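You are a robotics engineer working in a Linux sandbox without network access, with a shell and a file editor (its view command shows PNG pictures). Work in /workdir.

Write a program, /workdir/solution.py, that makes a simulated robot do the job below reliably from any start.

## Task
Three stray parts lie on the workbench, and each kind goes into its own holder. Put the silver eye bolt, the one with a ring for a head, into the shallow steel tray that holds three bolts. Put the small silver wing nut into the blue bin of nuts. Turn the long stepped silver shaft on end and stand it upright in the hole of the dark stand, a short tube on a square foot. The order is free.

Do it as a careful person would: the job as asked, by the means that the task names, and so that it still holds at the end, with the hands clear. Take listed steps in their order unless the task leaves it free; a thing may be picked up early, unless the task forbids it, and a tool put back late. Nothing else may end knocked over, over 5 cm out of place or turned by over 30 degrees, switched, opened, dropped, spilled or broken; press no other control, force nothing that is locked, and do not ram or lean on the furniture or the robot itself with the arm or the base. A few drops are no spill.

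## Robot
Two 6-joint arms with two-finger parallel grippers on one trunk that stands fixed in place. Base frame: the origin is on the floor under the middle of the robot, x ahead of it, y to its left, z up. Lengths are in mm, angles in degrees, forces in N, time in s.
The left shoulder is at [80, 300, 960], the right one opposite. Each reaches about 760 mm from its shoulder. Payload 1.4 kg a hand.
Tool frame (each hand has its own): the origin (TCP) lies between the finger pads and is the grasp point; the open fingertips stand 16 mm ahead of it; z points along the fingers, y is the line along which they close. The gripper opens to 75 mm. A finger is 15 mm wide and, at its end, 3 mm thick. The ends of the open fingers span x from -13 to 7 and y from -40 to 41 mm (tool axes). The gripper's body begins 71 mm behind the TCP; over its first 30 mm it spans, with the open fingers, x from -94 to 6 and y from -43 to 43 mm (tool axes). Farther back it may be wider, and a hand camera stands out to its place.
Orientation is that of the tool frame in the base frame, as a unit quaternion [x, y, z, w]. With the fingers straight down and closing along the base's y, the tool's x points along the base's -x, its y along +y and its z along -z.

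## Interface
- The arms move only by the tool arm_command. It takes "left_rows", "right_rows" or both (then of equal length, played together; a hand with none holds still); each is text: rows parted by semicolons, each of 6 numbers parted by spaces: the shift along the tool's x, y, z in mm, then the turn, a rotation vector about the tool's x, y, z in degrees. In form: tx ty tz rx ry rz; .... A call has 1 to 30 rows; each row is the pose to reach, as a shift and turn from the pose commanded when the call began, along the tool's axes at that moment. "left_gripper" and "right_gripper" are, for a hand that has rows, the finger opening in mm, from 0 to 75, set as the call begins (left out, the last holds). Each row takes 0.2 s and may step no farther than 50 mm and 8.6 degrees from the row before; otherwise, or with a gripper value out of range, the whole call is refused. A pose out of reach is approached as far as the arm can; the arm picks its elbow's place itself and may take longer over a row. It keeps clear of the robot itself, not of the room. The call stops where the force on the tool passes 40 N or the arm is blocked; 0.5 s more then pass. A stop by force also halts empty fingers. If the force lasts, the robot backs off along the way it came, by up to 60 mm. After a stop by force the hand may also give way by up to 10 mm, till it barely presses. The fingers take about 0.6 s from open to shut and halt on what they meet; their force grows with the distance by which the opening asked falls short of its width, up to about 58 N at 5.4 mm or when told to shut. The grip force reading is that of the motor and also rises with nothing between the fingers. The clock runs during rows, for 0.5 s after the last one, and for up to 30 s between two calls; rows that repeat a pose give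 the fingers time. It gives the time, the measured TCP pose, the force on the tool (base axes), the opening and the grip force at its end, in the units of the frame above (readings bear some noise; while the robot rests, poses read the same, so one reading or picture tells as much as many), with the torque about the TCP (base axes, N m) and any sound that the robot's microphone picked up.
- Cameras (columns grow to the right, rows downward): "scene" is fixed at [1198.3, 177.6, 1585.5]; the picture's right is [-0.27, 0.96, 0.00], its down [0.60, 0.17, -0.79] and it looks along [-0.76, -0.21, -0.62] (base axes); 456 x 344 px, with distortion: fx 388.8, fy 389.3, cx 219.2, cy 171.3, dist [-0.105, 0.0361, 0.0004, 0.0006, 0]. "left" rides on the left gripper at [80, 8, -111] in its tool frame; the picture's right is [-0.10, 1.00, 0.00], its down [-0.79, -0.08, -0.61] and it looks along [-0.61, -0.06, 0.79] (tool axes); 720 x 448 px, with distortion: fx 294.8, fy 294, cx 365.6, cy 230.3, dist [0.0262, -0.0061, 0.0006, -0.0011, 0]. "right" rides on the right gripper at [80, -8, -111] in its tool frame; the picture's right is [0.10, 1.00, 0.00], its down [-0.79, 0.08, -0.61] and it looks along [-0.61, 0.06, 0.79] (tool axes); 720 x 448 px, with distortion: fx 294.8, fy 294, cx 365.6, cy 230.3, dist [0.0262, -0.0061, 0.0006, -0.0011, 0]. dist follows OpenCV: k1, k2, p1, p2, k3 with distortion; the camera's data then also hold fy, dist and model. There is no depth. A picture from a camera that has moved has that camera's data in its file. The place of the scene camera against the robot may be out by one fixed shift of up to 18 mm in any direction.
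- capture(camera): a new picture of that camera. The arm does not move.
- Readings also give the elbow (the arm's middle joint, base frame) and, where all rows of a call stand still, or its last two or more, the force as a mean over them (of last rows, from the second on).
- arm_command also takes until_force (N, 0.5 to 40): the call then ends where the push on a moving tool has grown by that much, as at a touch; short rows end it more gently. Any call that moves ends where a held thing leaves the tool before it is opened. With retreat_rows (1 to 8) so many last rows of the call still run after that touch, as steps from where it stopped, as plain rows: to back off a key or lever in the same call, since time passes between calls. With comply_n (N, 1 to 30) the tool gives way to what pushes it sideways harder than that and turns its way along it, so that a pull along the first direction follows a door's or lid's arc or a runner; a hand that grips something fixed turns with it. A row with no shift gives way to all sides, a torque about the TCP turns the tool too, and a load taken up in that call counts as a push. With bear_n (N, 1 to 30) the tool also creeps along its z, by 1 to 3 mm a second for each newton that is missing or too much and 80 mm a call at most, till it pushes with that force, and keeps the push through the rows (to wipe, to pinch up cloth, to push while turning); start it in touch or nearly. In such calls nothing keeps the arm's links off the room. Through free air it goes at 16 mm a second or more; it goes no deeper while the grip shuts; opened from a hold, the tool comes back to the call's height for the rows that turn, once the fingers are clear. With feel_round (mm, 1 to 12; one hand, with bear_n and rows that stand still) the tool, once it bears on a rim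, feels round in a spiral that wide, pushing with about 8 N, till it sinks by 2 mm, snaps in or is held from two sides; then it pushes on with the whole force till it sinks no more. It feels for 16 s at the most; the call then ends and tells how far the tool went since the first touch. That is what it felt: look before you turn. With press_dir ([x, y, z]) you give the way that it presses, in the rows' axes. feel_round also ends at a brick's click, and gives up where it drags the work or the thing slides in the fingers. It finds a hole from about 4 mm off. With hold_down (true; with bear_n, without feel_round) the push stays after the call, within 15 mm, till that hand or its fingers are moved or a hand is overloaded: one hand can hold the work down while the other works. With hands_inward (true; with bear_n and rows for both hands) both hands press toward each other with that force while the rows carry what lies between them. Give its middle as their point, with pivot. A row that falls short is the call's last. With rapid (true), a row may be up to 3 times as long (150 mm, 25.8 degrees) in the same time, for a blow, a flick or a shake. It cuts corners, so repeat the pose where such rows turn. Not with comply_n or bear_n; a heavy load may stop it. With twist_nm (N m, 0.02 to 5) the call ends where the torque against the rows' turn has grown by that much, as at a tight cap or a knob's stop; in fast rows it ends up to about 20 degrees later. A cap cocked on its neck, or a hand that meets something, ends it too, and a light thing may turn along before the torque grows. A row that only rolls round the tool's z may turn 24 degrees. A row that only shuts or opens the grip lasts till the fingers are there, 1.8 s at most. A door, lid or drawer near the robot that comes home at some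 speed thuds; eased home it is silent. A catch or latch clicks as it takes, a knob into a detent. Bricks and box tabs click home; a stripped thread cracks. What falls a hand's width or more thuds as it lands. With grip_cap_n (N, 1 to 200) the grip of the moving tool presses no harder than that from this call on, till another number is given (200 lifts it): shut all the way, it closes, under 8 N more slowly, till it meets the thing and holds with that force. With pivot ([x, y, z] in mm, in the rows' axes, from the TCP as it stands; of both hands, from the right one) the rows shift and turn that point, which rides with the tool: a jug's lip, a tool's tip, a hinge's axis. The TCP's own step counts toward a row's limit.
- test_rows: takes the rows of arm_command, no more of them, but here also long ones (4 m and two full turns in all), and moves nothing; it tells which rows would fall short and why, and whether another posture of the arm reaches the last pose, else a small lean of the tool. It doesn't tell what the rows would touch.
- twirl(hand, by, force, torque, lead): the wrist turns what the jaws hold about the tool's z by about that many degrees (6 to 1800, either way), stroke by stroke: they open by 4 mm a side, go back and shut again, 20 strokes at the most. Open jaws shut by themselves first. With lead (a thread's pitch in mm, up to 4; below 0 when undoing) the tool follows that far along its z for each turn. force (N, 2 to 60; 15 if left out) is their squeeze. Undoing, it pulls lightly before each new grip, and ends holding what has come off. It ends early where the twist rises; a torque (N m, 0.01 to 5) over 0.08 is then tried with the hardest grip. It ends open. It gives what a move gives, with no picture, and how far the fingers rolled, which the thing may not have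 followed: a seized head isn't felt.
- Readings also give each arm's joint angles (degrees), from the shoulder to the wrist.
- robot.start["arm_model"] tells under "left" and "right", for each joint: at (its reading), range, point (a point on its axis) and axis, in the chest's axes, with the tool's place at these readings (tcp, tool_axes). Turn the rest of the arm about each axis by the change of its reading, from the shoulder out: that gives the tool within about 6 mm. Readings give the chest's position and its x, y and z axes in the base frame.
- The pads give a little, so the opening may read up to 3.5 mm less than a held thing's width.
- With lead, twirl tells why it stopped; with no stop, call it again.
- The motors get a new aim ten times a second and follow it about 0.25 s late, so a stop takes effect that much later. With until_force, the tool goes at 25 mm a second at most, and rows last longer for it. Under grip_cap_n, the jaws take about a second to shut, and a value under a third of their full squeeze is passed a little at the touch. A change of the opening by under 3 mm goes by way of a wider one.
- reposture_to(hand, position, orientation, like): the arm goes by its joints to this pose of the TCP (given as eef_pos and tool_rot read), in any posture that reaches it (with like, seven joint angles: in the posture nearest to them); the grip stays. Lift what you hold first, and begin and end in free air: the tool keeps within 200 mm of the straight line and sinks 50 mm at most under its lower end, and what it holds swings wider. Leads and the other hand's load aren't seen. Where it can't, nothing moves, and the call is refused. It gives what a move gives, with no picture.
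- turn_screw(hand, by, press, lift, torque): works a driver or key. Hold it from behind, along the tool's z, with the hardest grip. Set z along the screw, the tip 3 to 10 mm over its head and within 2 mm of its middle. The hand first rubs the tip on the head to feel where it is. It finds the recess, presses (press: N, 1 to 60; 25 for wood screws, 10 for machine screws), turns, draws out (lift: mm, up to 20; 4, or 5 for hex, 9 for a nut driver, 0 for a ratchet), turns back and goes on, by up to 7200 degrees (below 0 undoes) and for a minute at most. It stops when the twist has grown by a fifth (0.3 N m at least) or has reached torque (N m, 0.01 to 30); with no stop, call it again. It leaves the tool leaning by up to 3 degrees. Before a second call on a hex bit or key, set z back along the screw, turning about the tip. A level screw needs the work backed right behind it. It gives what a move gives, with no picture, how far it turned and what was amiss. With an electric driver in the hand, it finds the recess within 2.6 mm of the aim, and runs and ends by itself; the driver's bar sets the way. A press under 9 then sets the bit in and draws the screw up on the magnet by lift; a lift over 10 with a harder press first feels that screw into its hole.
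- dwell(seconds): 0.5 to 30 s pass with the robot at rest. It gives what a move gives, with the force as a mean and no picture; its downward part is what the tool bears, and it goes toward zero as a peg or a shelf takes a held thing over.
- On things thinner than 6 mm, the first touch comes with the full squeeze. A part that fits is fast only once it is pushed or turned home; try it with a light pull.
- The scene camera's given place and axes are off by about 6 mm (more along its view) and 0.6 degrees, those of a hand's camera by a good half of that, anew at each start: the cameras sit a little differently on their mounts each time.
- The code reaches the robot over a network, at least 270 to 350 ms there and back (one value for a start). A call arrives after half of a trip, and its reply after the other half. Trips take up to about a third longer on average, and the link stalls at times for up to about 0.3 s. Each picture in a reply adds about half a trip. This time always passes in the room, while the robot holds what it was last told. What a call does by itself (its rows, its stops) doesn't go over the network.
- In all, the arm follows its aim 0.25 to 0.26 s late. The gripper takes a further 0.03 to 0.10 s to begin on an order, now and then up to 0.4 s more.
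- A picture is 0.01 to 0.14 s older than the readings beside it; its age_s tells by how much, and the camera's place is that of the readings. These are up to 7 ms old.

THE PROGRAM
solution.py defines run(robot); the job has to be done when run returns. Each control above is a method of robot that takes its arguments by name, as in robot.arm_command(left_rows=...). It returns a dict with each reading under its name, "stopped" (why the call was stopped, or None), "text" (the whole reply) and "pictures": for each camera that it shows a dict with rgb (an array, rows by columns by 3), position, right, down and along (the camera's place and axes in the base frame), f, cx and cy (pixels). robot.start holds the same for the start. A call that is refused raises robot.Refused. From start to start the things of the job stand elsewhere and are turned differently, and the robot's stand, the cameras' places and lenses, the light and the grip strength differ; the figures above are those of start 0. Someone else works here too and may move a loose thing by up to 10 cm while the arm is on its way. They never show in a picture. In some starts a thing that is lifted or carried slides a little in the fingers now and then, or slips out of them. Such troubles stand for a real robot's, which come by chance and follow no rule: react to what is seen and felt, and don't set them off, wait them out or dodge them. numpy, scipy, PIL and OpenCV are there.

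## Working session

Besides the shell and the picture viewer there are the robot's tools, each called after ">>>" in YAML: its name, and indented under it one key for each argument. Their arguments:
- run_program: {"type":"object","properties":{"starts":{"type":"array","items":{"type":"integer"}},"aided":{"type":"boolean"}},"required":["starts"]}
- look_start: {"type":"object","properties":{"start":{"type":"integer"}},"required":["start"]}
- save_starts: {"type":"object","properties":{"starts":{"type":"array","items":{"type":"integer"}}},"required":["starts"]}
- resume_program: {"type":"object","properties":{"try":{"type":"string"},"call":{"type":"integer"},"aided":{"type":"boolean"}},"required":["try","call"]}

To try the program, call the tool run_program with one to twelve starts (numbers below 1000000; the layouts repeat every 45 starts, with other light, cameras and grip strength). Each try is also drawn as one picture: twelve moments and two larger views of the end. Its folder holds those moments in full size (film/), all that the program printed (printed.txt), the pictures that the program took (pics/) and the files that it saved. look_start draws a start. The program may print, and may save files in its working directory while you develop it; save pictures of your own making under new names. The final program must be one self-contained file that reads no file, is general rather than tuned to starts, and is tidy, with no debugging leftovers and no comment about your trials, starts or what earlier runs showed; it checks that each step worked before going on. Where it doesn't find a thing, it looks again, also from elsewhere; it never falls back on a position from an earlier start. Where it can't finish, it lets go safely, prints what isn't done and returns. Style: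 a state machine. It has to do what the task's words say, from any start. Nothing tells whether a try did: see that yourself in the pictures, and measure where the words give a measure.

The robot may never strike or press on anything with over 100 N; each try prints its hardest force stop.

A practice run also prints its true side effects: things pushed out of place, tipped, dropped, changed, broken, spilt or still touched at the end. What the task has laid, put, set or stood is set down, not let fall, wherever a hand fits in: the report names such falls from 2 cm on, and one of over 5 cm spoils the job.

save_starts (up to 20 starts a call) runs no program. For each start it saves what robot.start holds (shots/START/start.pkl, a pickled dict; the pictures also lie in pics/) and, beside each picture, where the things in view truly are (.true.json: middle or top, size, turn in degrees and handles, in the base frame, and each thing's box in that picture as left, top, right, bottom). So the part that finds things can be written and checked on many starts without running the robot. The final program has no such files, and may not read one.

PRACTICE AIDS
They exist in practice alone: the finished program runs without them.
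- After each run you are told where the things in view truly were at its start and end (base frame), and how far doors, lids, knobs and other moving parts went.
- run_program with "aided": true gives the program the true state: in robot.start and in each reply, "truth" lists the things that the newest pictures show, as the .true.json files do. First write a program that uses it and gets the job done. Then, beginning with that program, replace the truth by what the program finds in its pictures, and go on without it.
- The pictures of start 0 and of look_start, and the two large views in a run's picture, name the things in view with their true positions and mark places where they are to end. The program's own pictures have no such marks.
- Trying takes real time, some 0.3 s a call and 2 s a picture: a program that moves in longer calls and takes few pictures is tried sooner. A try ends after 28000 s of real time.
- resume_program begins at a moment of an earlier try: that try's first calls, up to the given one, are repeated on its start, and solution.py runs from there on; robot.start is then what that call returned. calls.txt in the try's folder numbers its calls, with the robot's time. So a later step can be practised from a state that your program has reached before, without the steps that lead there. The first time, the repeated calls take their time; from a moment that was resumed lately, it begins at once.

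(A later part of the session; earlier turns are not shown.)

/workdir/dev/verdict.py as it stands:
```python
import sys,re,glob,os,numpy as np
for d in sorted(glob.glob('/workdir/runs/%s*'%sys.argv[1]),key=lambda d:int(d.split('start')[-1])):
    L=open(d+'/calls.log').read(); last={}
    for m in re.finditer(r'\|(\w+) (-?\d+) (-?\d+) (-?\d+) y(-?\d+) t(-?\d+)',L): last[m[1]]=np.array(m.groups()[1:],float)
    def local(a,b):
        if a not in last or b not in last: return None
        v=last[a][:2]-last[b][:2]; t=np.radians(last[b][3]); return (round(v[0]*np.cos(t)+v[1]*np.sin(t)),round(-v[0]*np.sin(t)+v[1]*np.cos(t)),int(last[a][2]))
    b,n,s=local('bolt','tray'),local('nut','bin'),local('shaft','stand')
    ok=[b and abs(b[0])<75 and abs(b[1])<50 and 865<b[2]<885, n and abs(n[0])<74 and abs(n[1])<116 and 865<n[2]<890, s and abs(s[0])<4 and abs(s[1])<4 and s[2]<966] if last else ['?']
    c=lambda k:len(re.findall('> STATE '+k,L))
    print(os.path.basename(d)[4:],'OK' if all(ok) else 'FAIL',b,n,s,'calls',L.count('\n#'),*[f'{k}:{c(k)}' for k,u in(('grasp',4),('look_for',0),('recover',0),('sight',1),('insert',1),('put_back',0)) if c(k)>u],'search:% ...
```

>>> run_program:
  starts: [137,138,139,140,141,142,143,144,145,146,147,148]
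  aided: true

```text
start 137: the program ran to its end; ended at 487 s after 199 calls; force stops 0; side effects: chest eye bolt was dropped, not set down; eye bolt was let fall 7 cm into its place; picture: runs/037_start137/film.png
truly, at the start (base frame, mm): eye bolt middle [520.0, 60.0, 864.0], turned 0.0 degrees; bolt tray middle [620.0, 200.0, 874.0], turned 0.0 degrees; wing nut middle [586.0, 37.0, 870.0], turned 83.0 degrees; parts bin middle [658.0, -201.0, 922.0], turned -38.0 degrees; layshaft middle [529.0, 180.0, 876.0], turned -94.0 degrees; shaft stand middle [772.0, 76.0, 884.0], turned 173.0 degrees; nut middle [590.0, -222.0, 868.0], turned -38.0 degrees; nut middle [617.0, -259.0, 868.0], turned -15.0 degrees; nut middle [604.0, -202.0, 868.0], turned 31.0 degrees; flange bolt middle [621.0, 227.0, 872.0], turned 0.0 degrees; flange bolt middle [611.0, 200.0, 872.0], turned 0.0 degrees; flange bolt middle [601.0, 173.0, 872.0], turned 0.0 degrees; nut middle [650.0, -270.0, 868.0], turned 8.0 degrees; nut middle [647.0, -223.0, 868.0], turned 54.0 degrees; nut middle [631.0, -166.0, 868.0], turned 100.0 degrees; nut middle [666.0, -250.0, 868.0], turned 77.0 degrees
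truly, at the end (base frame, mm): eye bolt middle [681.0, 200.0, 875.0], turned 90.0 degrees; bolt tray middle [619.0, 204.0, 874.0], turned -2.0 degrees; wing nut middle [718.0, -162.0, 874.0], turned 35.0 degrees; parts bin middle [658.0, -201.0, 922.0], turned -38.0 degrees; layshaft middle [771.0, 77.0, 963.0], turned -18.0 degrees; shaft stand middle [772.0, 76.0, 884.0], turned 173.0 degrees; nut middle [590.0, -222.0, 868.0], turned -38.0 degrees; nut middle [617.0, -259.0, 868.0], turned -15.0 degrees; flange bolt middle [621.0, 236.0, 871.0], turned -6.0 degrees; flange bolt middle [610.0, 210.0, 871.0], turned -6.0 degrees; flange bolt middle [599.0, 183.0, 871.0], turned -6.0 degrees; nut middle [604.0, -202.0, 868.0], turned 31.0 degrees; nut middle [650.0, -270.0, 868.0], turned 8.0 degrees; nut middle [647.0, -223.0, 868.0], turned 54.0 degrees; nut middle [666.0, -250.0, 868.0], turned 77.0 degrees; nut middle [631.0, -166.0, 868.0], turned 100.0 degrees
truly, parts that move: dowel pin slides from 0 (shut) to 10 (open) mm: 0 at the start, 0 to 0 on the way, 0 at the end; ball bearing inner race turns from 0 (shut) to 360 (open) degrees: -0 at the start, -0 to -0 on the way, -0 at the end
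The step carry broke off: stopped in row 18 (left hand): the held thing left the tool; the commanded pose is now the measured one
All three parts are in their holders.

start 138: the program ran to its end; ended at 447 s after 207 calls; force stops 0; side effects: none; picture: runs/037_start138/film.png
truly, at the start (base frame, mm): eye bolt middle [573.0, -5.0, 864.0], turned -4.0 degrees; bolt tray middle [670.0, 150.0, 874.0], turned 0.0 degrees; wing nut middle [617.0, -59.0, 870.0], turned -7.0 degrees; parts bin middle [618.0, -296.0, 922.0], turned -173.0 degrees; layshaft middle [579.0, 130.0, 876.0], turned -94.0 degrees; shaft stand middle [721.0, -25.0, 884.0], turned -143.0 degrees; nut middle [577.0, -267.0, 868.0], turned -58.0 degrees; nut middle [581.0, -310.0, 868.0], turned 11.0 degrees; nut middle [575.0, -242.0, 868.0], turned -127.0 degrees; nut middle [610.0, -273.0, 868.0], turned -81.0 degrees; nut middle [614.0, -300.0, 868.0], turned -12.0 degrees; nut middle [605.0, -226.0, 868.0], turned -150.0 degrees; nut middle [655.0, -257.0, 868.0], turned -104.0 degrees; nut middle [650.0, -232.0, 868.0], turned -173.0 degrees; nut middle [662.0, -302.0, 868.0], turned -35.0 degrees; nut middle [667.0, -331.0, 868.0], turned 34.0 degrees
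truly, at the end (base frame, mm): eye bolt middle [624.0, 147.0, 868.0], turned -104.0 degrees; bolt tray middle [671.0, 150.0, 874.0], turned 0.0 degrees; wing nut middle [671.0, -371.0, 875.0], turned 81.0 degrees; parts bin middle [618.0, -296.0, 922.0], turned -173.0 degrees; layshaft middle [722.0, -25.0, 963.0], turned -18.0 degrees; shaft stand middle [721.0, -25.0, 884.0], turned -143.0 degrees; nut middle [581.0, -310.0, 868.0], turned 11.0 degrees; nut middle [577.0, -267.0, 868.0], turned -58.0 degrees; nut middle [575.0, -242.0, 868.0], turned -127.0 degrees; nut middle [614.0, -300.0, 868.0], turned -12.0 degrees; nut middle [610.0, -273.0, 868.0], turned -81.0 degrees; nut middle [605.0, -226.0, 868.0], turned -150.0 degrees; nut middle [662.0, -302.0, 868.0], turned -35.0 degrees; nut middle [655.0, -257.0, 868.0], turned -104.0 degrees; nut middle [650.0, -232.0, 868.0], turned -173.0 degrees; nut middle [667.0, -331.0, 868.0], turned 34.0 degrees
truly, parts that move: ball bearing inner race turns from 0 (shut) to 360 (open) degrees: -0 at the start, -0 to -0 on the way, -0 at the end
All three parts are in their holders.

start 139: the program ran to its end; ended at 478 s after 204 calls; force stops 0; side effects: none; picture: runs/037_start139/film.png
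truly, at the start (base frame, mm): eye bolt middle [570.0, 60.0, 864.0], turned 0.0 degrees; bolt tray middle [670.0, 200.0, 874.0], turned 0.0 degrees; wing nut middle [568.0, 10.0, 870.0], turned -155.0 degrees; parts bin middle [664.0, -163.0, 922.0], turned -91.0 degrees; layshaft middle [579.0, 180.0, 876.0], turned -94.0 degrees; shaft stand middle [703.0, -12.0, 884.0], turned -127.0 degrees; nut middle [604.0, -198.0, 868.0], turned -45.0 degrees; nut middle [593.0, -166.0, 868.0], turned -68.0 degrees; nut middle [630.0, -200.0, 868.0], turned 24.0 degrees; nut middle [606.0, -122.0, 868.0], turned -91.0 degrees; nut middle [640.0, -167.0, 868.0], turned 1.0 degrees; flange bolt middle [661.0, 200.0, 872.0], turned 0.0 degrees; flange bolt middle [671.0, 227.0, 872.0], turned 0.0 degrees; flange bolt middle [651.0, 173.0, 872.0], turned 0.0 degrees; nut middle [673.0, -202.0, 868.0], turned 93.0 degrees; nut middle [630.0, -121.0, 868.0], turned -22.0 degrees
truly, at the end (base frame, mm): eye bolt middle [714.0, 196.0, 868.0], turned 64.0 degrees; bolt tray middle [671.0, 200.0, 874.0], turned 0.0 degrees; wing nut middle [666.0, -142.0, 875.0], turned -169.0 degrees; parts bin middle [664.0, -163.0, 922.0], turned -91.0 degrees; layshaft middle [703.0, -13.0, 963.0], turned -19.0 degrees; shaft stand middle [701.0, -12.0, 884.0], turned -126.0 degrees; nut middle [604.0, -198.0, 868.0], turned -45.0 degrees; nut middle [593.0, -166.0, 868.0], turned -68.0 degrees; nut middle [630.0, -200.0, 868.0], turned 24.0 degrees; flange bolt middle [661.0, 205.0, 871.0], turned -4.0 degrees; flange bolt middle [672.0, 227.0, 872.0], turned 0.0 degrees; flange bolt middle [651.0, 178.0, 871.0], turned -4.0 degrees; nut middle [640.0, -167.0, 868.0], turned 1.0 degrees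; nut middle [606.0, -122.0, 868.0], turned -91.0 degrees; nut middle [673.0, -202.0, 868.0], turned 93.0 degrees; nut middle [630.0, -121.0, 868.0], turned -22.0 degrees
All three parts are in their holders.

start 140: the program ran to its end; ended at 463 s after 202 calls; force stops 0; side effects: none; picture: runs/037_start140/film.png
truly, at the start (base frame, mm): eye bolt middle [520.0, 60.0, 864.0], turned 0.0 degrees; bolt tray middle [620.0, 200.0, 874.0], turned 0.0 degrees; wing nut middle [499.0, 11.0, 870.0], turned 54.0 degrees; parts bin middle [604.0, -188.0, 922.0], turned 43.0 degrees; layshaft middle [529.0, 180.0, 876.0], turned -94.0 degrees; shaft stand middle [723.0, 46.0, 884.0], turned -71.0 degrees; nut middle [544.0, -188.0, 868.0], turned -110.0 degrees; nut middle [565.0, -209.0, 868.0], turned -179.0 degrees; nut middle [598.0, -241.0, 868.0], turned 112.0 degrees; nut middle [615.0, -258.0, 868.0], turned 43.0 degrees; flange bolt middle [621.0, 227.0, 872.0], turned 0.0 degrees; flange bolt middle [611.0, 200.0, 872.0], turned 0.0 degrees; nut middle [605.0, -182.0, 868.0], turned -156.0 degrees; flange bolt middle [601.0, 173.0, 872.0], turned 0.0 degrees; nut middle [624.0, -202.0, 868.0], turned 135.0 degrees; nut middle [656.0, -236.0, 868.0], turned 66.0 degrees
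truly, at the end (base frame, mm): eye bolt middle [663.0, 199.0, 868.0], turned 62.0 degrees; bolt tray middle [620.0, 200.0, 874.0], turned 0.0 degrees; wing nut middle [565.0, -122.0, 874.0], turned -44.0 degrees; parts bin middle [604.0, -188.0, 922.0], turned 43.0 degrees; layshaft middle [723.0, 46.0, 963.0], turned -22.0 degrees; shaft stand middle [723.0, 46.0, 884.0], turned -71.0 degrees; nut middle [544.0, -188.0, 868.0], turned -110.0 degrees; nut middle [565.0, -209.0, 868.0], turned -179.0 degrees; nut middle [598.0, -241.0, 868.0], turned 112.0 degrees; nut middle [615.0, -258.0, 868.0], turned 43.0 degrees; flange bolt middle [621.0, 227.0, 872.0], turned 0.0 degrees; flange bolt middle [611.0, 200.0, 872.0], turned 0.0 degrees; flange bolt middle [601.0, 173.0, 872.0], turned 0.0 degrees; nut middle [605.0, -182.0, 868.0], turned -156.0 degrees; nut middle [624.0, -202.0, 868.0], turned 135.0 degrees; nut middle [656.0, -236.0, 868.0], turned 66.0 degrees
truly, parts that move: ball bearing inner race turns from 0 (shut) to 360 (open) degrees: -0 at the start, -0 to -0 on the way, -0 at the end
All three parts are in their holders.

start 141: the program ran to its end; ended at 431 s after 188 calls; force stops 0; side effects: none; picture: runs/037_start141/film.png
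truly, at the start (base frame, mm): eye bolt middle [519.0, 22.0, 864.0], turned -166.0 degrees; bolt tray middle [620.0, 250.0, 874.0], turned 0.0 degrees; wing nut middle [610.0, 74.0, 870.0], turned -139.0 degrees; parts bin middle [599.0, -153.0, 922.0], turned -51.0 degrees; layshaft middle [529.0, 230.0, 876.0], turned -94.0 degrees; shaft stand middle [719.0, 104.0, 884.0], turned -96.0 degrees; nut middle [547.0, -202.0, 868.0], turned -28.0 degrees; nut middle [576.0, -219.0, 868.0], turned -5.0 degrees; flange bolt middle [601.0, 223.0, 872.0], turned 0.0 degrees; flange bolt middle [611.0, 250.0, 872.0], turned 0.0 degrees; flange bolt middle [621.0, 277.0, 872.0], turned 0.0 degrees; nut middle [597.0, -203.0, 868.0], turned 64.0 degrees; nut middle [584.0, -172.0, 868.0], turned 41.0 degrees; idler gear middle [790.0, 230.0, 874.0], turned -90.0 degrees; right workbench drawer middle [737.0, -99.0, 735.0], slid to 0.0 (shut 0.0, open 565.0); round pump cover middle [798.0, 440.0, 867.0], turned -90.0 degrees
truly, at the end (base frame, mm): eye bolt middle [657.0, 250.0, 868.0], turned -117.0 degrees; bolt tray middle [620.0, 250.0, 874.0], turned 0.0 degrees; wing nut middle [642.0, -125.0, 874.0], turned -162.0 degrees; parts bin middle [599.0, -153.0, 922.0], turned -51.0 degrees; layshaft middle [720.0, 104.0, 963.0], turned -16.0 degrees; shaft stand middle [719.0, 104.0, 884.0], turned -96.0 degrees; nut middle [547.0, -202.0, 868.0], turned -28.0 degrees; nut middle [576.0, -219.0, 868.0], turned -5.0 degrees; flange bolt middle [611.0, 244.0, 871.0], turned 4.0 degrees; flange bolt middle [621.0, 272.0, 871.0], turned 4.0 degrees; flange bolt middle [601.0, 218.0, 871.0], turned 4.0 degrees; nut middle [546.0, -143.0, 868.0], turned 18.0 degrees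; nut middle [597.0, -203.0, 868.0], turned 64.0 degrees; nut middle [584.0, -172.0, 868.0], turned 41.0 degrees; nut middle [605.0, -154.0, 868.0], turned 110.0 degrees; nut middle [631.0, -177.0, 868.0], turned 133.0 degrees
truly, parts that move: right workbench drawer slides from 0 (shut) to 565 (open) mm: 0 at the start, 0 to 0 on the way, 0 at the end; dowel pin slides from 0 (shut) to 10 (open) mm: 0 at the start, 0 to 0 on the way, 0 at the end; ball bearing inner race turns from 0 (shut) to 360 (open) degrees: -0 at the start, -0 to -0 on the way, -0 at the end
All three parts are in their holders.

start 142: the program ran to its end; ended at 424 s after 179 calls; force stops 0; side effects: none; picture: runs/037_start142/film.png
truly, at the start (base frame, mm): eye bolt middle [512.0, 78.0, 864.0], turned -53.0 degrees; bolt tray middle [620.0, 250.0, 874.0], turned 0.0 degrees; wing nut middle [620.0, 75.0, 870.0], turned -111.0 degrees; parts bin middle [595.0, -201.0, 922.0], turned 58.0 degrees; layshaft middle [529.0, 230.0, 876.0], turned -94.0 degrees; shaft stand middle [754.0, 73.0, 884.0], turned 151.0 degrees; flange bolt middle [601.0, 223.0, 872.0], turned 0.0 degrees; flange bolt middle [611.0, 250.0, 872.0], turned 0.0 degrees; flange bolt middle [621.0, 277.0, 872.0], turned 0.0 degrees; nut middle [594.0, -195.0, 868.0], turned -141.0 degrees; nut middle [618.0, -209.0, 868.0], turned 150.0 degrees; nut middle [607.0, -163.0, 868.0], turned -118.0 degrees; nut middle [658.0, -234.0, 868.0], turned 81.0 degrees; nut middle [643.0, -187.0, 868.0], turned 173.0 degrees; nut middle [664.0, -201.0, 868.0], turned 104.0 degrees; synchro ring middle [785.0, 330.0, 864.0], turned -90.0 degrees
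truly, at the end (base frame, mm): eye bolt middle [663.0, 251.0, 868.0], turned 63.0 degrees; bolt tray middle [620.0, 250.0, 874.0], turned 0.0 degrees; parts bin middle [595.0, -201.0, 922.0], turned 58.0 degrees; layshaft middle [755.0, 72.0, 963.0], turned -19.0 degrees; shaft stand middle [754.0, 73.0, 884.0], turned 151.0 degrees; flange bolt middle [611.0, 250.0, 872.0], turned 0.0 degrees; flange bolt middle [601.0, 223.0, 872.0], turned 0.0 degrees; flange bolt middle [621.0, 277.0, 872.0], turned 0.0 degrees; nut middle [594.0, -195.0, 868.0], turned -141.0 degrees; nut middle [618.0, -209.0, 868.0], turned 150.0 degrees; nut middle [607.0, -163.0, 868.0], turned -118.0 degrees; nut middle [658.0, -234.0, 868.0], turned 81.0 degrees; nut middle [643.0, -187.0, 868.0], turned 173.0 degrees; nut middle [664.0, -201.0, 868.0], turned 104.0 degrees
truly, parts that move: right workbench drawer slides from 0 (shut) to 565 (open) mm: 0 at the start, 0 to 0 on the way, 0 at the end; ball bearing inner race turns from 0 (shut) to 360 (open) degrees: -0 at the start, -0 to -0 on the way, -0 at the end
All three parts are in their holders.

start 143: the program ran to its end; ended at 564 s after 241 calls; force stops 0; side effects: none; picture: runs/037_start143/film.png
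truly, at the start (base frame, mm): eye bolt middle [520.0, 10.0, 864.0], turned 0.0 degrees; bolt tray middle [620.0, 150.0, 874.0], turned 0.0 degrees; wing nut middle [545.0, -46.0, 870.0], turned 176.0 degrees; parts bin middle [647.0, -254.0, 922.0], turned -23.0 degrees; layshaft middle [529.0, 130.0, 876.0], turned -94.0 degrees; shaft stand middle [722.0, 11.0, 884.0], turned -97.0 degrees; nut middle [587.0, -293.0, 868.0], turned -23.0 degrees; nut middle [595.0, -270.0, 868.0], turned 46.0 degrees; nut middle [612.0, -227.0, 868.0], turned 115.0 degrees; nut middle [624.0, -321.0, 868.0], turned 0.0 degrees; nut middle [642.0, -278.0, 868.0], turned 69.0 degrees; nut middle [623.0, -199.0, 868.0], turned -176.0 degrees; flange bolt middle [621.0, 177.0, 872.0], turned 0.0 degrees; flange bolt middle [611.0, 150.0, 872.0], turned 0.0 degrees; nut middle [653.0, -252.0, 868.0], turned 138.0 degrees; nut middle [657.0, -323.0, 868.0], turned 23.0 degrees
truly, at the end (base frame, mm): eye bolt middle [660.0, 150.0, 868.0], turned 59.0 degrees; bolt tray middle [618.0, 156.0, 874.0], turned -4.0 degrees; wing nut middle [698.0, -205.0, 874.0], turned -133.0 degrees; parts bin middle [647.0, -254.0, 922.0], turned -23.0 degrees; layshaft middle [722.0, 12.0, 963.0], turned -23.0 degrees; shaft stand middle [721.0, 12.0, 884.0], turned -97.0 degrees; nut middle [587.0, -293.0, 868.0], turned -23.0 degrees; nut middle [595.0, -270.0, 868.0], turned 46.0 degrees; nut middle [624.0, -321.0, 868.0], turned 0.0 degrees; nut middle [612.0, -227.0, 868.0], turned 115.0 degrees; nut middle [642.0, -278.0, 868.0], turned 69.0 degrees; flange bolt middle [621.0, 188.0, 871.0], turned -9.0 degrees; nut middle [623.0, -199.0, 868.0], turned -176.0 degrees; flange bolt middle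 [609.0, 162.0, 871.0], turned -9.0 degrees; nut middle [657.0, -323.0, 868.0], turned 23.0 degrees; nut middle [653.0, -252.0, 868.0], turned 138.0 degrees
truly, parts that move: ball bearing inner race turns from 0 (shut) to 360 (open) degrees: -0 at the start, -0 to -0 on the way, -0 at the end
All three parts are in their holders.

start 144: the program ran to its end; ended at 749 s after 323 calls; force stops 0; side effects: none; picture: runs/037_start144/film.png
truly, at the start (base frame, mm): eye bolt middle [629.0, 10.0, 864.0], turned -84.0 degrees; bolt tray middle [670.0, 150.0, 874.0], turned 0.0 degrees; wing nut middle [555.0, -58.0, 870.0], turned -59.0 degrees; parts bin middle [648.0, -285.0, 922.0], turned -161.0 degrees; layshaft middle [579.0, 130.0, 876.0], turned -94.0 degrees; shaft stand middle [725.0, -23.0, 884.0], turned -58.0 degrees; nut middle [595.0, -240.0, 868.0], turned -115.0 degrees; nut middle [602.0, -265.0, 868.0], turned -46.0 degrees; nut middle [614.0, -306.0, 868.0], turned 23.0 degrees; nut middle [621.0, -219.0, 868.0], turned -138.0 degrees; nut middle [636.0, -264.0, 868.0], turned -69.0 degrees; nut middle [644.0, -290.0, 868.0], turned 0.0 degrees; flange bolt middle [671.0, 177.0, 872.0], turned 0.0 degrees; flange bolt middle [661.0, 150.0, 872.0], turned 0.0 degrees; flange bolt middle [651.0, 123.0, 872.0], turned 0.0 degrees; right workbench drawer middle [787.0, -199.0, 735.0], slid to 0.0 (shut 0.0, open 565.0)
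truly, at the end (base frame, mm): eye bolt middle [713.0, 143.0, 868.0], turned 63.0 degrees; bolt tray middle [671.0, 150.0, 874.0], turned 0.0 degrees; parts bin middle [648.0, -285.0, 922.0], turned -161.0 degrees; layshaft middle [725.0, -23.0, 963.0], turned -26.0 degrees; shaft stand middle [724.0, -23.0, 884.0], turned -58.0 degrees; nut middle [602.0, -265.0, 868.0], turned -46.0 degrees; nut middle [595.0, -241.0, 868.0], turned -115.0 degrees; nut middle [614.0, -306.0, 868.0], turned 23.0 degrees; nut middle [635.0, -264.0, 868.0], turned -69.0 degrees; nut middle [621.0, -219.0, 868.0], turned -138.0 degrees; nut middle [644.0, -290.0, 868.0], turned 0.0 degrees; flange bolt middle [672.0, 177.0, 872.0], turned 0.0 degrees; flange bolt middle [662.0, 150.0, 872.0], turned 0.0 degrees; flange bolt middle [652.0, 128.0, 871.0], turned -4.0 degrees
truly, parts that move: right workbench drawer slides from 0 (shut) to 565 (open) mm: 0 at the start, 0 to 0 on the way, 0 at the end; ball bearing inner race turns from 0 (shut) to 360 (open) degrees: -0 at the start, -0 to -0 on the way, -0 at the end
The step recover broke off: stopped (left hand): the held thing left the tool; the commanded pose is now the measured one
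All three parts are in their holders.

start 145: the program ran to its end; ended at 428 s after 174 calls; force stops 0; side effects: none; picture: runs/037_start145/film.png
truly, at the start (base frame, mm): eye bolt middle [520.0, 60.0, 864.0], turned 0.0 degrees; bolt tray middle [620.0, 200.0, 874.0], turned 0.0 degrees; wing nut middle [572.0, -2.0, 870.0], turned -3.0 degrees; parts bin middle [627.0, -162.0, 922.0], turned 91.0 degrees; layshaft middle [529.0, 180.0, 876.0], turned -94.0 degrees; shaft stand middle [703.0, 65.0, 884.0], turned 97.0 degrees; flange bolt middle [621.0, 227.0, 872.0], turned 0.0 degrees; flange bolt middle [611.0, 200.0, 872.0], turned 0.0 degrees; flange bolt middle [601.0, 173.0, 872.0], turned 0.0 degrees; right workbench drawer middle [737.0, -149.0, 735.0], slid to 0.0 (shut 0.0, open 565.0); round pump cover middle [798.0, 390.0, 867.0], turned -90.0 degrees; idler gear middle [790.0, 180.0, 874.0], turned -90.0 degrees; thrust washer middle [778.0, 503.0, 862.0], turned -90.0 degrees
truly, at the end (base frame, mm): eye bolt middle [664.0, 201.0, 868.0], turned 61.0 degrees; bolt tray middle [621.0, 200.0, 874.0], turned 0.0 degrees; parts bin middle [627.0, -162.0, 922.0], turned 91.0 degrees; layshaft middle [702.0, 65.0, 963.0], turned -21.0 degrees; shaft stand middle [703.0, 65.0, 884.0], turned 97.0 degrees; flange bolt middle [621.0, 227.0, 872.0], turned 0.0 degrees; flange bolt middle [611.0, 200.0, 872.0], turned 0.0 degrees; flange bolt middle [601.0, 173.0, 872.0], turned 0.0 degrees; nut middle [698.0, -156.0, 868.0], turned 114.0 degrees
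truly, parts that move: right workbench drawer slides from 0 (shut) to 565 (open) mm: 0 at the start, 0 to 0 on the way, 0 at the end; dowel pin slides from 0 (shut) to 10 (open) mm: 0 at the start, 0 to 0 on the way, 0 at the end; ball bearing inner race turns from 0 (shut) to 360 (open) degrees: -0 at the start, -0 to -0 on the way, -0 at the end
All three parts are in their holders.

start 146: the program ran to its end; ended at 592 s after 233 calls; force stops 0; side effects: none; picture: runs/037_start146/film.png
truly, at the start (base frame, mm): eye bolt middle [520.0, 60.0, 864.0], turned 0.0 degrees; bolt tray middle [620.0, 200.0, 874.0], turned 0.0 degrees; wing nut middle [588.0, 131.0, 870.0], turned -179.0 degrees; parts bin middle [581.0, -230.0, 922.0], turned 123.0 degrees; layshaft middle [529.0, 180.0, 876.0], turned -94.0 degrees; shaft stand middle [790.0, 76.0, 884.0], turned 165.0 degrees; flange bolt middle [621.0, 227.0, 872.0], turned 0.0 degrees; flange bolt middle [611.0, 200.0, 872.0], turned 0.0 degrees; flange bolt middle [601.0, 173.0, 872.0], turned 0.0 degrees; synchro ring middle [785.0, 280.0, 864.0], turned -90.0 degrees; idler gear middle [790.0, 180.0, 874.0], turned -90.0 degrees; thrust washer middle [778.0, 503.0, 862.0], turned -90.0 degrees
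truly, at the end (base frame, mm): eye bolt middle [663.0, 202.0, 868.0], turned 64.0 degrees; bolt tray middle [621.0, 200.0, 874.0], turned 0.0 degrees; wing nut middle [515.0, -297.0, 874.0], turned -145.0 degrees; parts bin middle [581.0, -230.0, 922.0], turned 123.0 degrees; layshaft middle [791.0, 76.0, 963.0], turned -12.0 degrees; shaft stand middle [790.0, 76.0, 884.0], turned 165.0 degrees; flange bolt middle [621.0, 227.0, 872.0], turned 0.0 degrees; nut middle [589.0, -180.0, 868.0], turned -122.0 degrees; flange bolt middle [611.0, 200.0, 872.0], turned 0.0 degrees; flange bolt middle [601.0, 173.0, 872.0], turned 0.0 degrees; nut middle [632.0, -246.0, 868.0], turned -168.0 degrees; nut middle [611.0, -167.0, 868.0], turned 169.0 degrees; nut middle [652.0, -232.0, 868.0], turned 123.0 degrees; nut middle [638.0, -188.0, 868.0], turned 146.0 degrees
truly, parts that move: dowel pin slides from 0 (shut) to 10 (open) mm: 0 at the start, 0 to 0 on the way, 0 at the end; right workbench drawer slides from 0 (shut) to 565 (open) mm: 0 at the start, 0 to 0 on the way, 0 at the end; ball bearing inner race turns from 0 (shut) to 360 (open) degrees: -0 at the start, -0 to -0 on the way, -0 at the end
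All three parts are in their holders.

start 147: the program ran to its end; ended at 380 s after 167 calls; force stops 0; side effects: none; picture: runs/037_start147/film.png
truly, at the start (base frame, mm): eye bolt middle [519.0, 87.0, 864.0], turned 178.0 degrees; bolt tray middle [620.0, 250.0, 874.0], turned 0.0 degrees; wing nut middle [508.0, 46.0, 870.0], turned 12.0 degrees; parts bin middle [600.0, -124.0, 922.0], turned -99.0 degrees; layshaft middle [529.0, 230.0, 876.0], turned -94.0 degrees; shaft stand middle [744.0, 100.0, 884.0], turned 26.0 degrees; flange bolt middle [601.0, 223.0, 872.0], turned 0.0 degrees; flange bolt middle [611.0, 250.0, 872.0], turned 0.0 degrees; flange bolt middle [621.0, 277.0, 872.0], turned 0.0 degrees; nut middle [529.0, -117.0, 868.0], turned -76.0 degrees; nut middle [576.0, -125.0, 868.0], turned -7.0 degrees; nut middle [603.0, -129.0, 868.0], turned 62.0 degrees; nut middle [548.0, -75.0, 868.0], turned -99.0 degrees; nut middle [573.0, -78.0, 868.0], turned -30.0 degrees; nut middle [618.0, -84.0, 868.0], turned 39.0 degrees; nut middle [648.0, -87.0, 868.0], turned 108.0 degrees
truly, at the end (base frame, mm): eye bolt middle [658.0, 248.0, 868.0], turned -118.0 degrees; bolt tray middle [621.0, 250.0, 874.0], turned 0.0 degrees; parts bin middle [600.0, -124.0, 922.0], turned -99.0 degrees; layshaft middle [744.0, 100.0, 963.0], turned -1.0 degrees; shaft stand middle [744.0, 100.0, 884.0], turned 26.0 degrees; flange bolt middle [601.0, 228.0, 871.0], turned -4.0 degrees; flange bolt middle [611.0, 250.0, 872.0], turned 0.0 degrees; flange bolt middle [621.0, 272.0, 871.0], turned 5.0 degrees; nut middle [548.0, -75.0, 868.0], turned -99.0 degrees; nut middle [573.0, -78.0, 868.0], turned -30.0 degrees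; nut middle [618.0, -84.0, 868.0], turned 39.0 degrees; nut middle [648.0, -87.0, 868.0], turned 108.0 degrees
truly, parts that move: ball bearing inner race turns from 0 (shut) to 360 (open) degrees: -0 at the start, -0 to -0 on the way, -0 at the end; right workbench drawer slides from 0 (shut) to 565 (open) mm: 0 at the start, 0 to 0 on the way, 0 at the end; dowel pin slides from 0 (shut) to 10 (open) mm: 0 at the start, 0 to 0 on the way, 0 at the end
All three parts are in their holders.

start 148: the program ran to its end; ended at 475 s after 198 calls; force stops 0; side effects: none; picture: runs/037_start148/film.png
truly, at the start (base frame, mm): eye bolt middle [606.0, 8.0, 864.0], turned -17.0 degrees; bolt tray middle [620.0, 250.0, 874.0], turned 0.0 degrees; wing nut middle [590.0, 94.0, 870.0], turned -13.0 degrees; parts bin middle [628.0, -168.0, 922.0], turned -72.0 degrees; layshaft middle [529.0, 230.0, 876.0], turned -94.0 degrees; shaft stand middle [666.0, 106.0, 884.0], turned 90.0 degrees; nut middle [562.0, -194.0, 868.0], turned -49.0 degrees; nut middle [583.0, -221.0, 868.0], turned -26.0 degrees; flange bolt middle [601.0, 223.0, 872.0], turned 0.0 degrees; flange bolt middle [611.0, 250.0, 872.0], turned 0.0 degrees; flange bolt middle [621.0, 277.0, 872.0], turned 0.0 degrees; nut middle [560.0, -148.0, 868.0], turned -72.0 degrees; nut middle [608.0, -214.0, 868.0], turned 43.0 degrees; nut middle [607.0, -180.0, 868.0], turned 20.0 degrees; nut middle [582.0, -139.0, 868.0], turned -3.0 degrees; nut middle [633.0, -172.0, 868.0], turned 89.0 degrees
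truly, at the end (base frame, mm): eye bolt middle [672.0, 248.0, 868.0], turned 67.0 degrees; bolt tray middle [620.0, 250.0, 874.0], turned 0.0 degrees; wing nut middle [698.0, -161.0, 874.0], turned -14.0 degrees; parts bin middle [628.0, -168.0, 922.0], turned -72.0 degrees; layshaft middle [668.0, 105.0, 963.0], turned -16.0 degrees; shaft stand middle [666.0, 106.0, 884.0], turned 90.0 degrees; nut middle [562.0, -194.0, 868.0], turned -49.0 degrees; nut middle [583.0, -221.0, 868.0], turned -26.0 degrees; flange bolt middle [601.0, 228.0, 871.0], turned -4.0 degrees; flange bolt middle [611.0, 245.0, 871.0], turned 4.0 degrees; flange bolt middle [621.0, 272.0, 871.0], turned 4.0 degrees; nut middle [608.0, -214.0, 868.0], turned 43.0 degrees; nut middle [560.0, -148.0, 868.0], turned -72.0 degrees; nut middle [607.0, -180.0, 868.0], turned 20.0 degrees; nut middle [582.0, -139.0, 868.0], turned -3.0 degrees; nut middle [649.0, -202.0, 868.0], turned 112.0 degrees
truly, parts that move: ball bearing inner race turns from 0 (shut) to 360 (open) degrees: -0 at the start, -0 to -0 on the way, -0 at the end
All three parts are in their holders.
```

```bash
cd /workdir && python dev/verdict.py 037; dev/lg 037_start137 | head -120
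```

```text
start137 OK (62, -2, 875) (23, 68, 874) (1, -1, 963) calls 199 look_for:1 recover:1 search:3 drops ['2']  TRACE
start138 OK (-47, -3, 868) (-43, 81, 875) (-1, 1, 963) calls 207 search:0 drops ['13', '2']  
start139 OK (43, -4, 868) (-21, 2, 875) (0, 2, 963) calls 204 grasp:5 search:0 drops ['7', '8']  
start140 OK (43, -1, 868) (16, 75, 874) (0, 0, 963) calls 202 search:0 drops ['8', '5']  
start141 OK (37, 0, 868) (5, 51, 874) (0, 1, 963) calls 188 search:0 drops ['8', '3']  
start142 OK (43, 1, 868) (16, 75, 869) (-1, 0, 963) calls 179 search:0 drops ['4', '1']  
start143 OK (42, -3, 868) (28, 65, 874) (0, 1, 963) calls 241 insert:2 search:1 drops ['7', '4']  
start144 OK (42, -7, 868) (-28, 67, 875) (1, 1, 963) calls 323 grasp:6 look_for:1 recover:2 insert:2 search:1 drops ['8', '4']  TRACE
start145 OK (43, 1, 868) (-28, -88, 874) (0, 1, 963) calls 174 search:0 drops ['7', '3']  
start146 OK (42, 2, 868) (-20, 92, 874) (-1, 0, 963) calls 233 insert:2 search:1 drops ['7', '3']  
start147 OK (37, -2, 868) (-11, 79, 874) (0, 0, 963) calls 167 search:0 drops ['9', '5']  
start148 OK (52, -2, 868) (15, 69, 874) (-1, -2, 963) calls 198 search:1 drops ['4', '0']  
> STATE rise None
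#1 l n 5 pos [356.2, 299.6, 988.9] w 75.2 0.0 |bolt 520 60 864 y0 t0 |tray 620 200 874 y0 t0 |nut 586 37 870 y83 t0 |bin 658 -201 922 y-38 t0 |shaft 529 180 876 y-94 t90 
#2 r n 5 pos [355.8, -300.6, 991.0] w 75.2 0.1
> STATE survey None
#3 r n 6 {'g': 75.0} pos [379.3, -329.9, 1075.8] w 75.2 0.0
#4 l n 7 {'g': 75.0} pos [439.5, 299.6, 1075.0] w 75.2 0.0
#5 capture left
#6 l n 9 {'g': 75.0} pos [439.6, 130.7, 1081.1] w 75.2 0.0
#7 capture left
#8 l n 14 {'g': 75.0} cpu 1.2 pos [538.0, 138.5, 1086.1] w 75.2 0.0
#9 capture left
#10 l n 24 {'g': 75.0} cpu 1.5 pos [562.2, 256.3, 1080.1] w 75.2 0.0
#11 capture left
#12 l n 17 {'g': 75.0} cpu 1.3 pos [383.4, 330.6, 1081.8] w 75.2 0.0
#13 r n 5 {'g': 75.0} pos [438.2, -301.1, 1078.9] w 75.2 0.1
#14 capture right
#15 r n 9 {'g': 75.0} cpu 1.9 pos [437.6, -130.8, 1082.4] w 75.2 0.1
#16 capture right
#17 r n 14 {'g': 75.0} cpu 1.7 pos [536.9, -139.7, 1086.2] w 75.2 0.0
#18 capture right
#19 r n 24 {'g': 75.0} cpu 2.3 pos [564.4, -256.3, 1079.7] w 75.2 0.0
#20 capture right
#21 r n 17 {'g': 75.0} cpu 1.8 pos [385.5, -332.8, 1082.3] w 75.2 0.0
#22 capture scene
> found <657.3 -200.8 860 y-39 m0.45 v8> 0.44 <658.8 -198.7 860 y141 m0.34 v8> 0.44
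> search bin <657.3 -200.8 860 y-39 m0.45 v8>
> found <771.6 74.5 860 y-7 m0.46 v9> 0.58 <771.6 74.5 860 y82 m0.46 v9> 0.49
> search stand <771.6 74.5 860 y-7 m0.46 v9>
> found <620.1 198.8 860 y-0 m0.44 v7> 0.70 <620.0 198.9 860 y-0 m0.44 v7> 0.55
> search tray <620.1 198.8 860 y-0 m0.44 v7>
> found <531.0 176.2 876 y-90 m0.34 v6> 0.64 <531.0 176.1 876 y-90 m0.34 v6> 0.57
> search shaft <531.0 176.2 876 y-90 m0.34 v6>
> found <513.8 60.2 864 y-1 m0.41 v5> 0.76 <513.7 60.4 864 y-2 m0.41 v5> 0.52
> search eye bolt <513.8 60.2 864 y-1 m0.41 v5>
> found <586.6 36.2 867 y82 m0.31 v5> 0.77 <586.3 35.9 867 y88 m0.30 v5> 0.77
> search wing nut <586.6 36.2 867 y82 m0.31 v5>
> STATE choose None
> STATE plan eye bolt
#23 capture scene cpu 39.2
> unmoved tray <625.3 197.9 860 y1 m0.36 v1> <624.5 197.4 860 y1 m0.36 v1> 1.23
> unmoved bin <658.0 -203.8 860 y-38 m0.50 v1> <657.9 -203.9 860 y-38 m0.50 v1> 0.12
> unmoved stand <771.9 72.2 860 y-7 m0.40 v1> <771.8 72.2 860 y-7 m0.40 v1> 0.10
> direct left [25.2 -34.3 18.4 0. 0. 38.2 -6.7 58.9 29.3 -20.8 -16.7] 6.13
> STATE approach eye bolt
#24 l n 15 {'g': 75.0} cpu 34.3 pos [541.8, 64.1, 946.7] w 75.2 0.0
#25 capture left
> confirm eye bolt <513.3 60.4 864 y-1 m0.41 v5> <513.7 60.6 864 y0 m0.44 v1> 1.07
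> STATE grasp eye bolt
#26 l n 2 {'g': 40.0} cpu 6.5 pos [541.8, 63.5, 946.6] w 40.0 0.1
#27 l n 5 pos [541.9, 62.9, 916.6] w 40.0 0.1
#28 l n 3 pos [542.4, 59.4, 898.4] w 40.0 0.0
#29 l n 2 pos [540.4, 60.7, 894.3] w 40.0 0.1
> near [0.7 -0. 1.9 -0.1 -0.1 0.1]
#30 l n 5 pos [540.0, 60.9, 880.6] w 40.0 0.2
> touch 2 -0.49 [1.2 -0.2 -1.5 0.1 0.3 0.1]
#31 l n 5 {'g': 0.0} pos [540.0, 60.0, 880.4] w 6.4 55.9 |bolt 524 75 864 y-35 t0
> width 6.40
> STATE lift eye bolt
#32 l n 9 pos [526.2, 68.5, 926.1] w 6.4 56.3 |bolt 510 82 908 y-35 t2
> STATE carry eye bolt
> place [38.1 -6.7 59.2 27.9 -20.8 -17. ] 1.16
#33 l n 21 cpu 5.4 pos [655.6, 203.6, 990.0] w 0.1 43.1 stopped in row 18 (left hand): the held thing left the tool; the commanded pose is now the measured one |bolt 683 
> TROUBLE Traceback (most recent call last):
 File "solution.py", line 1718, in run
 state = state()
 File "solution.py", line 2084, in carry
 self.travel(hand, way[-1])
 ~~~~~~~~~~~^^^^^^^^^^^^^^^
 File "solution.py", line 1765, in travel
 self.go(hand, tool, opening)
 ~~~~~~~^^^^^^^^^^^^^^^^^^^^^
 File "solution.py", line 1755, in go
 hand.follow(path, 20 if hand.held else 35, opening)
 ~~~~~~~~~~~^^^^^^^^^^^^^^^^^^^^^^^^^^^^^^^^^^^^^^^^
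 File "solution.py", line 1496, in follow
 self.play(np.vstack([aims, aims[-1]]), opening)
 ~~~~~~~~~^^^^^^^^^^^^^^^^^^^^^^^^^^^^^^^^^^^^^^
 File "solution.py", line 1452, in play
 self.send_rows(poses[first:min(first + 30, count)], opening, force)
 ~~~~~~~~~~~~~~^^^^^^^^^^^^^^^^^^^^^^^^^^^^^^^^^^^^^^^^^^^^^^^^^^^^^
 File "solution.py", line 1461, in send_rows
 self.send(self.robot.arm_command, poses[-1], **{self.side + "_rows": text}, **grip)
 ~~~~~~~~~^^^^^^^^^^^^^^^^^^^^^^^^^^^^^^^^^^^^^^^^^^^^^^^^^^^^^^^^^^^^^^^^^^^^^^^^^^
 File "solution.py", line 1477, in send
 raise Stopped(self.reply["stopped"])
<run_path>.Stopped: stopped in row 18 (left hand): the held thing left the tool; the commanded pose is now the measured one

> STATE recover eye bolt
#34 p pos [655.9, 204.6, 990.0] w 0.1 43.5
#35 repos r n 1 pos [384.3, -333.1, 1081.5] w 75.2 0.1
#36 l n 5 {'g': 15.1} pos [655.6, 204.0, 990.2] w 15.1 0.0
#37 l n 9 pos [634.7, 197.5, 1048.3] w 15.1 0.0
> STATE look_for eye bolt
#38 capture scene
> peek left [564.7 247.1 986.6] 4.86
#39 l n 11 {'g': 75.0} cpu 4.5 pos [566.2, 247.4, 995.7] w 74.4 0.1
#40 capture left
> peek left [651.6 278.2 978.9] 7.36
#41 l n 30 {'g': 75.0} cpu 9.4 pos [648.8, 282.8, 985.7] w 74.4 0.3
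#42 l n 1 {'g': 75.0} pos [648.8, 282.7, 985.7] w 74.4 0.0
#43 capture left
> found <490.4 359.2 864 y-46 m0.16 v3> 0.40 <490.3 359.2 864 y-46 m0.16 v3> 0.34
> search eye bolt None
> peek left [654.4 241.5 1023.3] 11.52
#44 l n 5 {'g': 75.0} cpu 4.8 pos [653.2, 241.1, 1015.4] w 74.4 0.0
#45 capture left
> found <487.8 362.8 864 y-47 m0.16 v3> 0.41 <490.3 359.2 864 y-46 m0.16 v3> 0.34
> search eye bolt None
#46 l n 20 {'g': 75.0} cpu 7.6 pos [441.8, 298.2, 1082.3] w 74.4 0.1
#47 capture left
#48 l n 9 {'g': 75.0} cpu 4.0 pos [437.2, 129.7, 1085.2] w 74.4 0.1
#49 capture left
#50 l n 14 {'g': 75.0} cpu 3.9 pos [536.9, 139.5, 1086.2] w 74.4 0.1
#51 capture left
#52 l n 23 {'g': 75.0} cpu 4.6 pos [559.5, 256.8, 1080.4] w 74.4 0.0
#53 capture left
#54 l n 17 {'g': 75.0} cpu 7.6 pos [384.0, 331.6, 1081.0] w 74.4 0.1
#55 r n 5 {'g': 75.0} pos [439.7, -302.6, 1083.3] w 75.2 0.0
#56 capture right
#57 r n 9 {'g': 75.0} cpu 5.1 pos [439.5, -129.7, 1084.9] w 75.2 0.1
```

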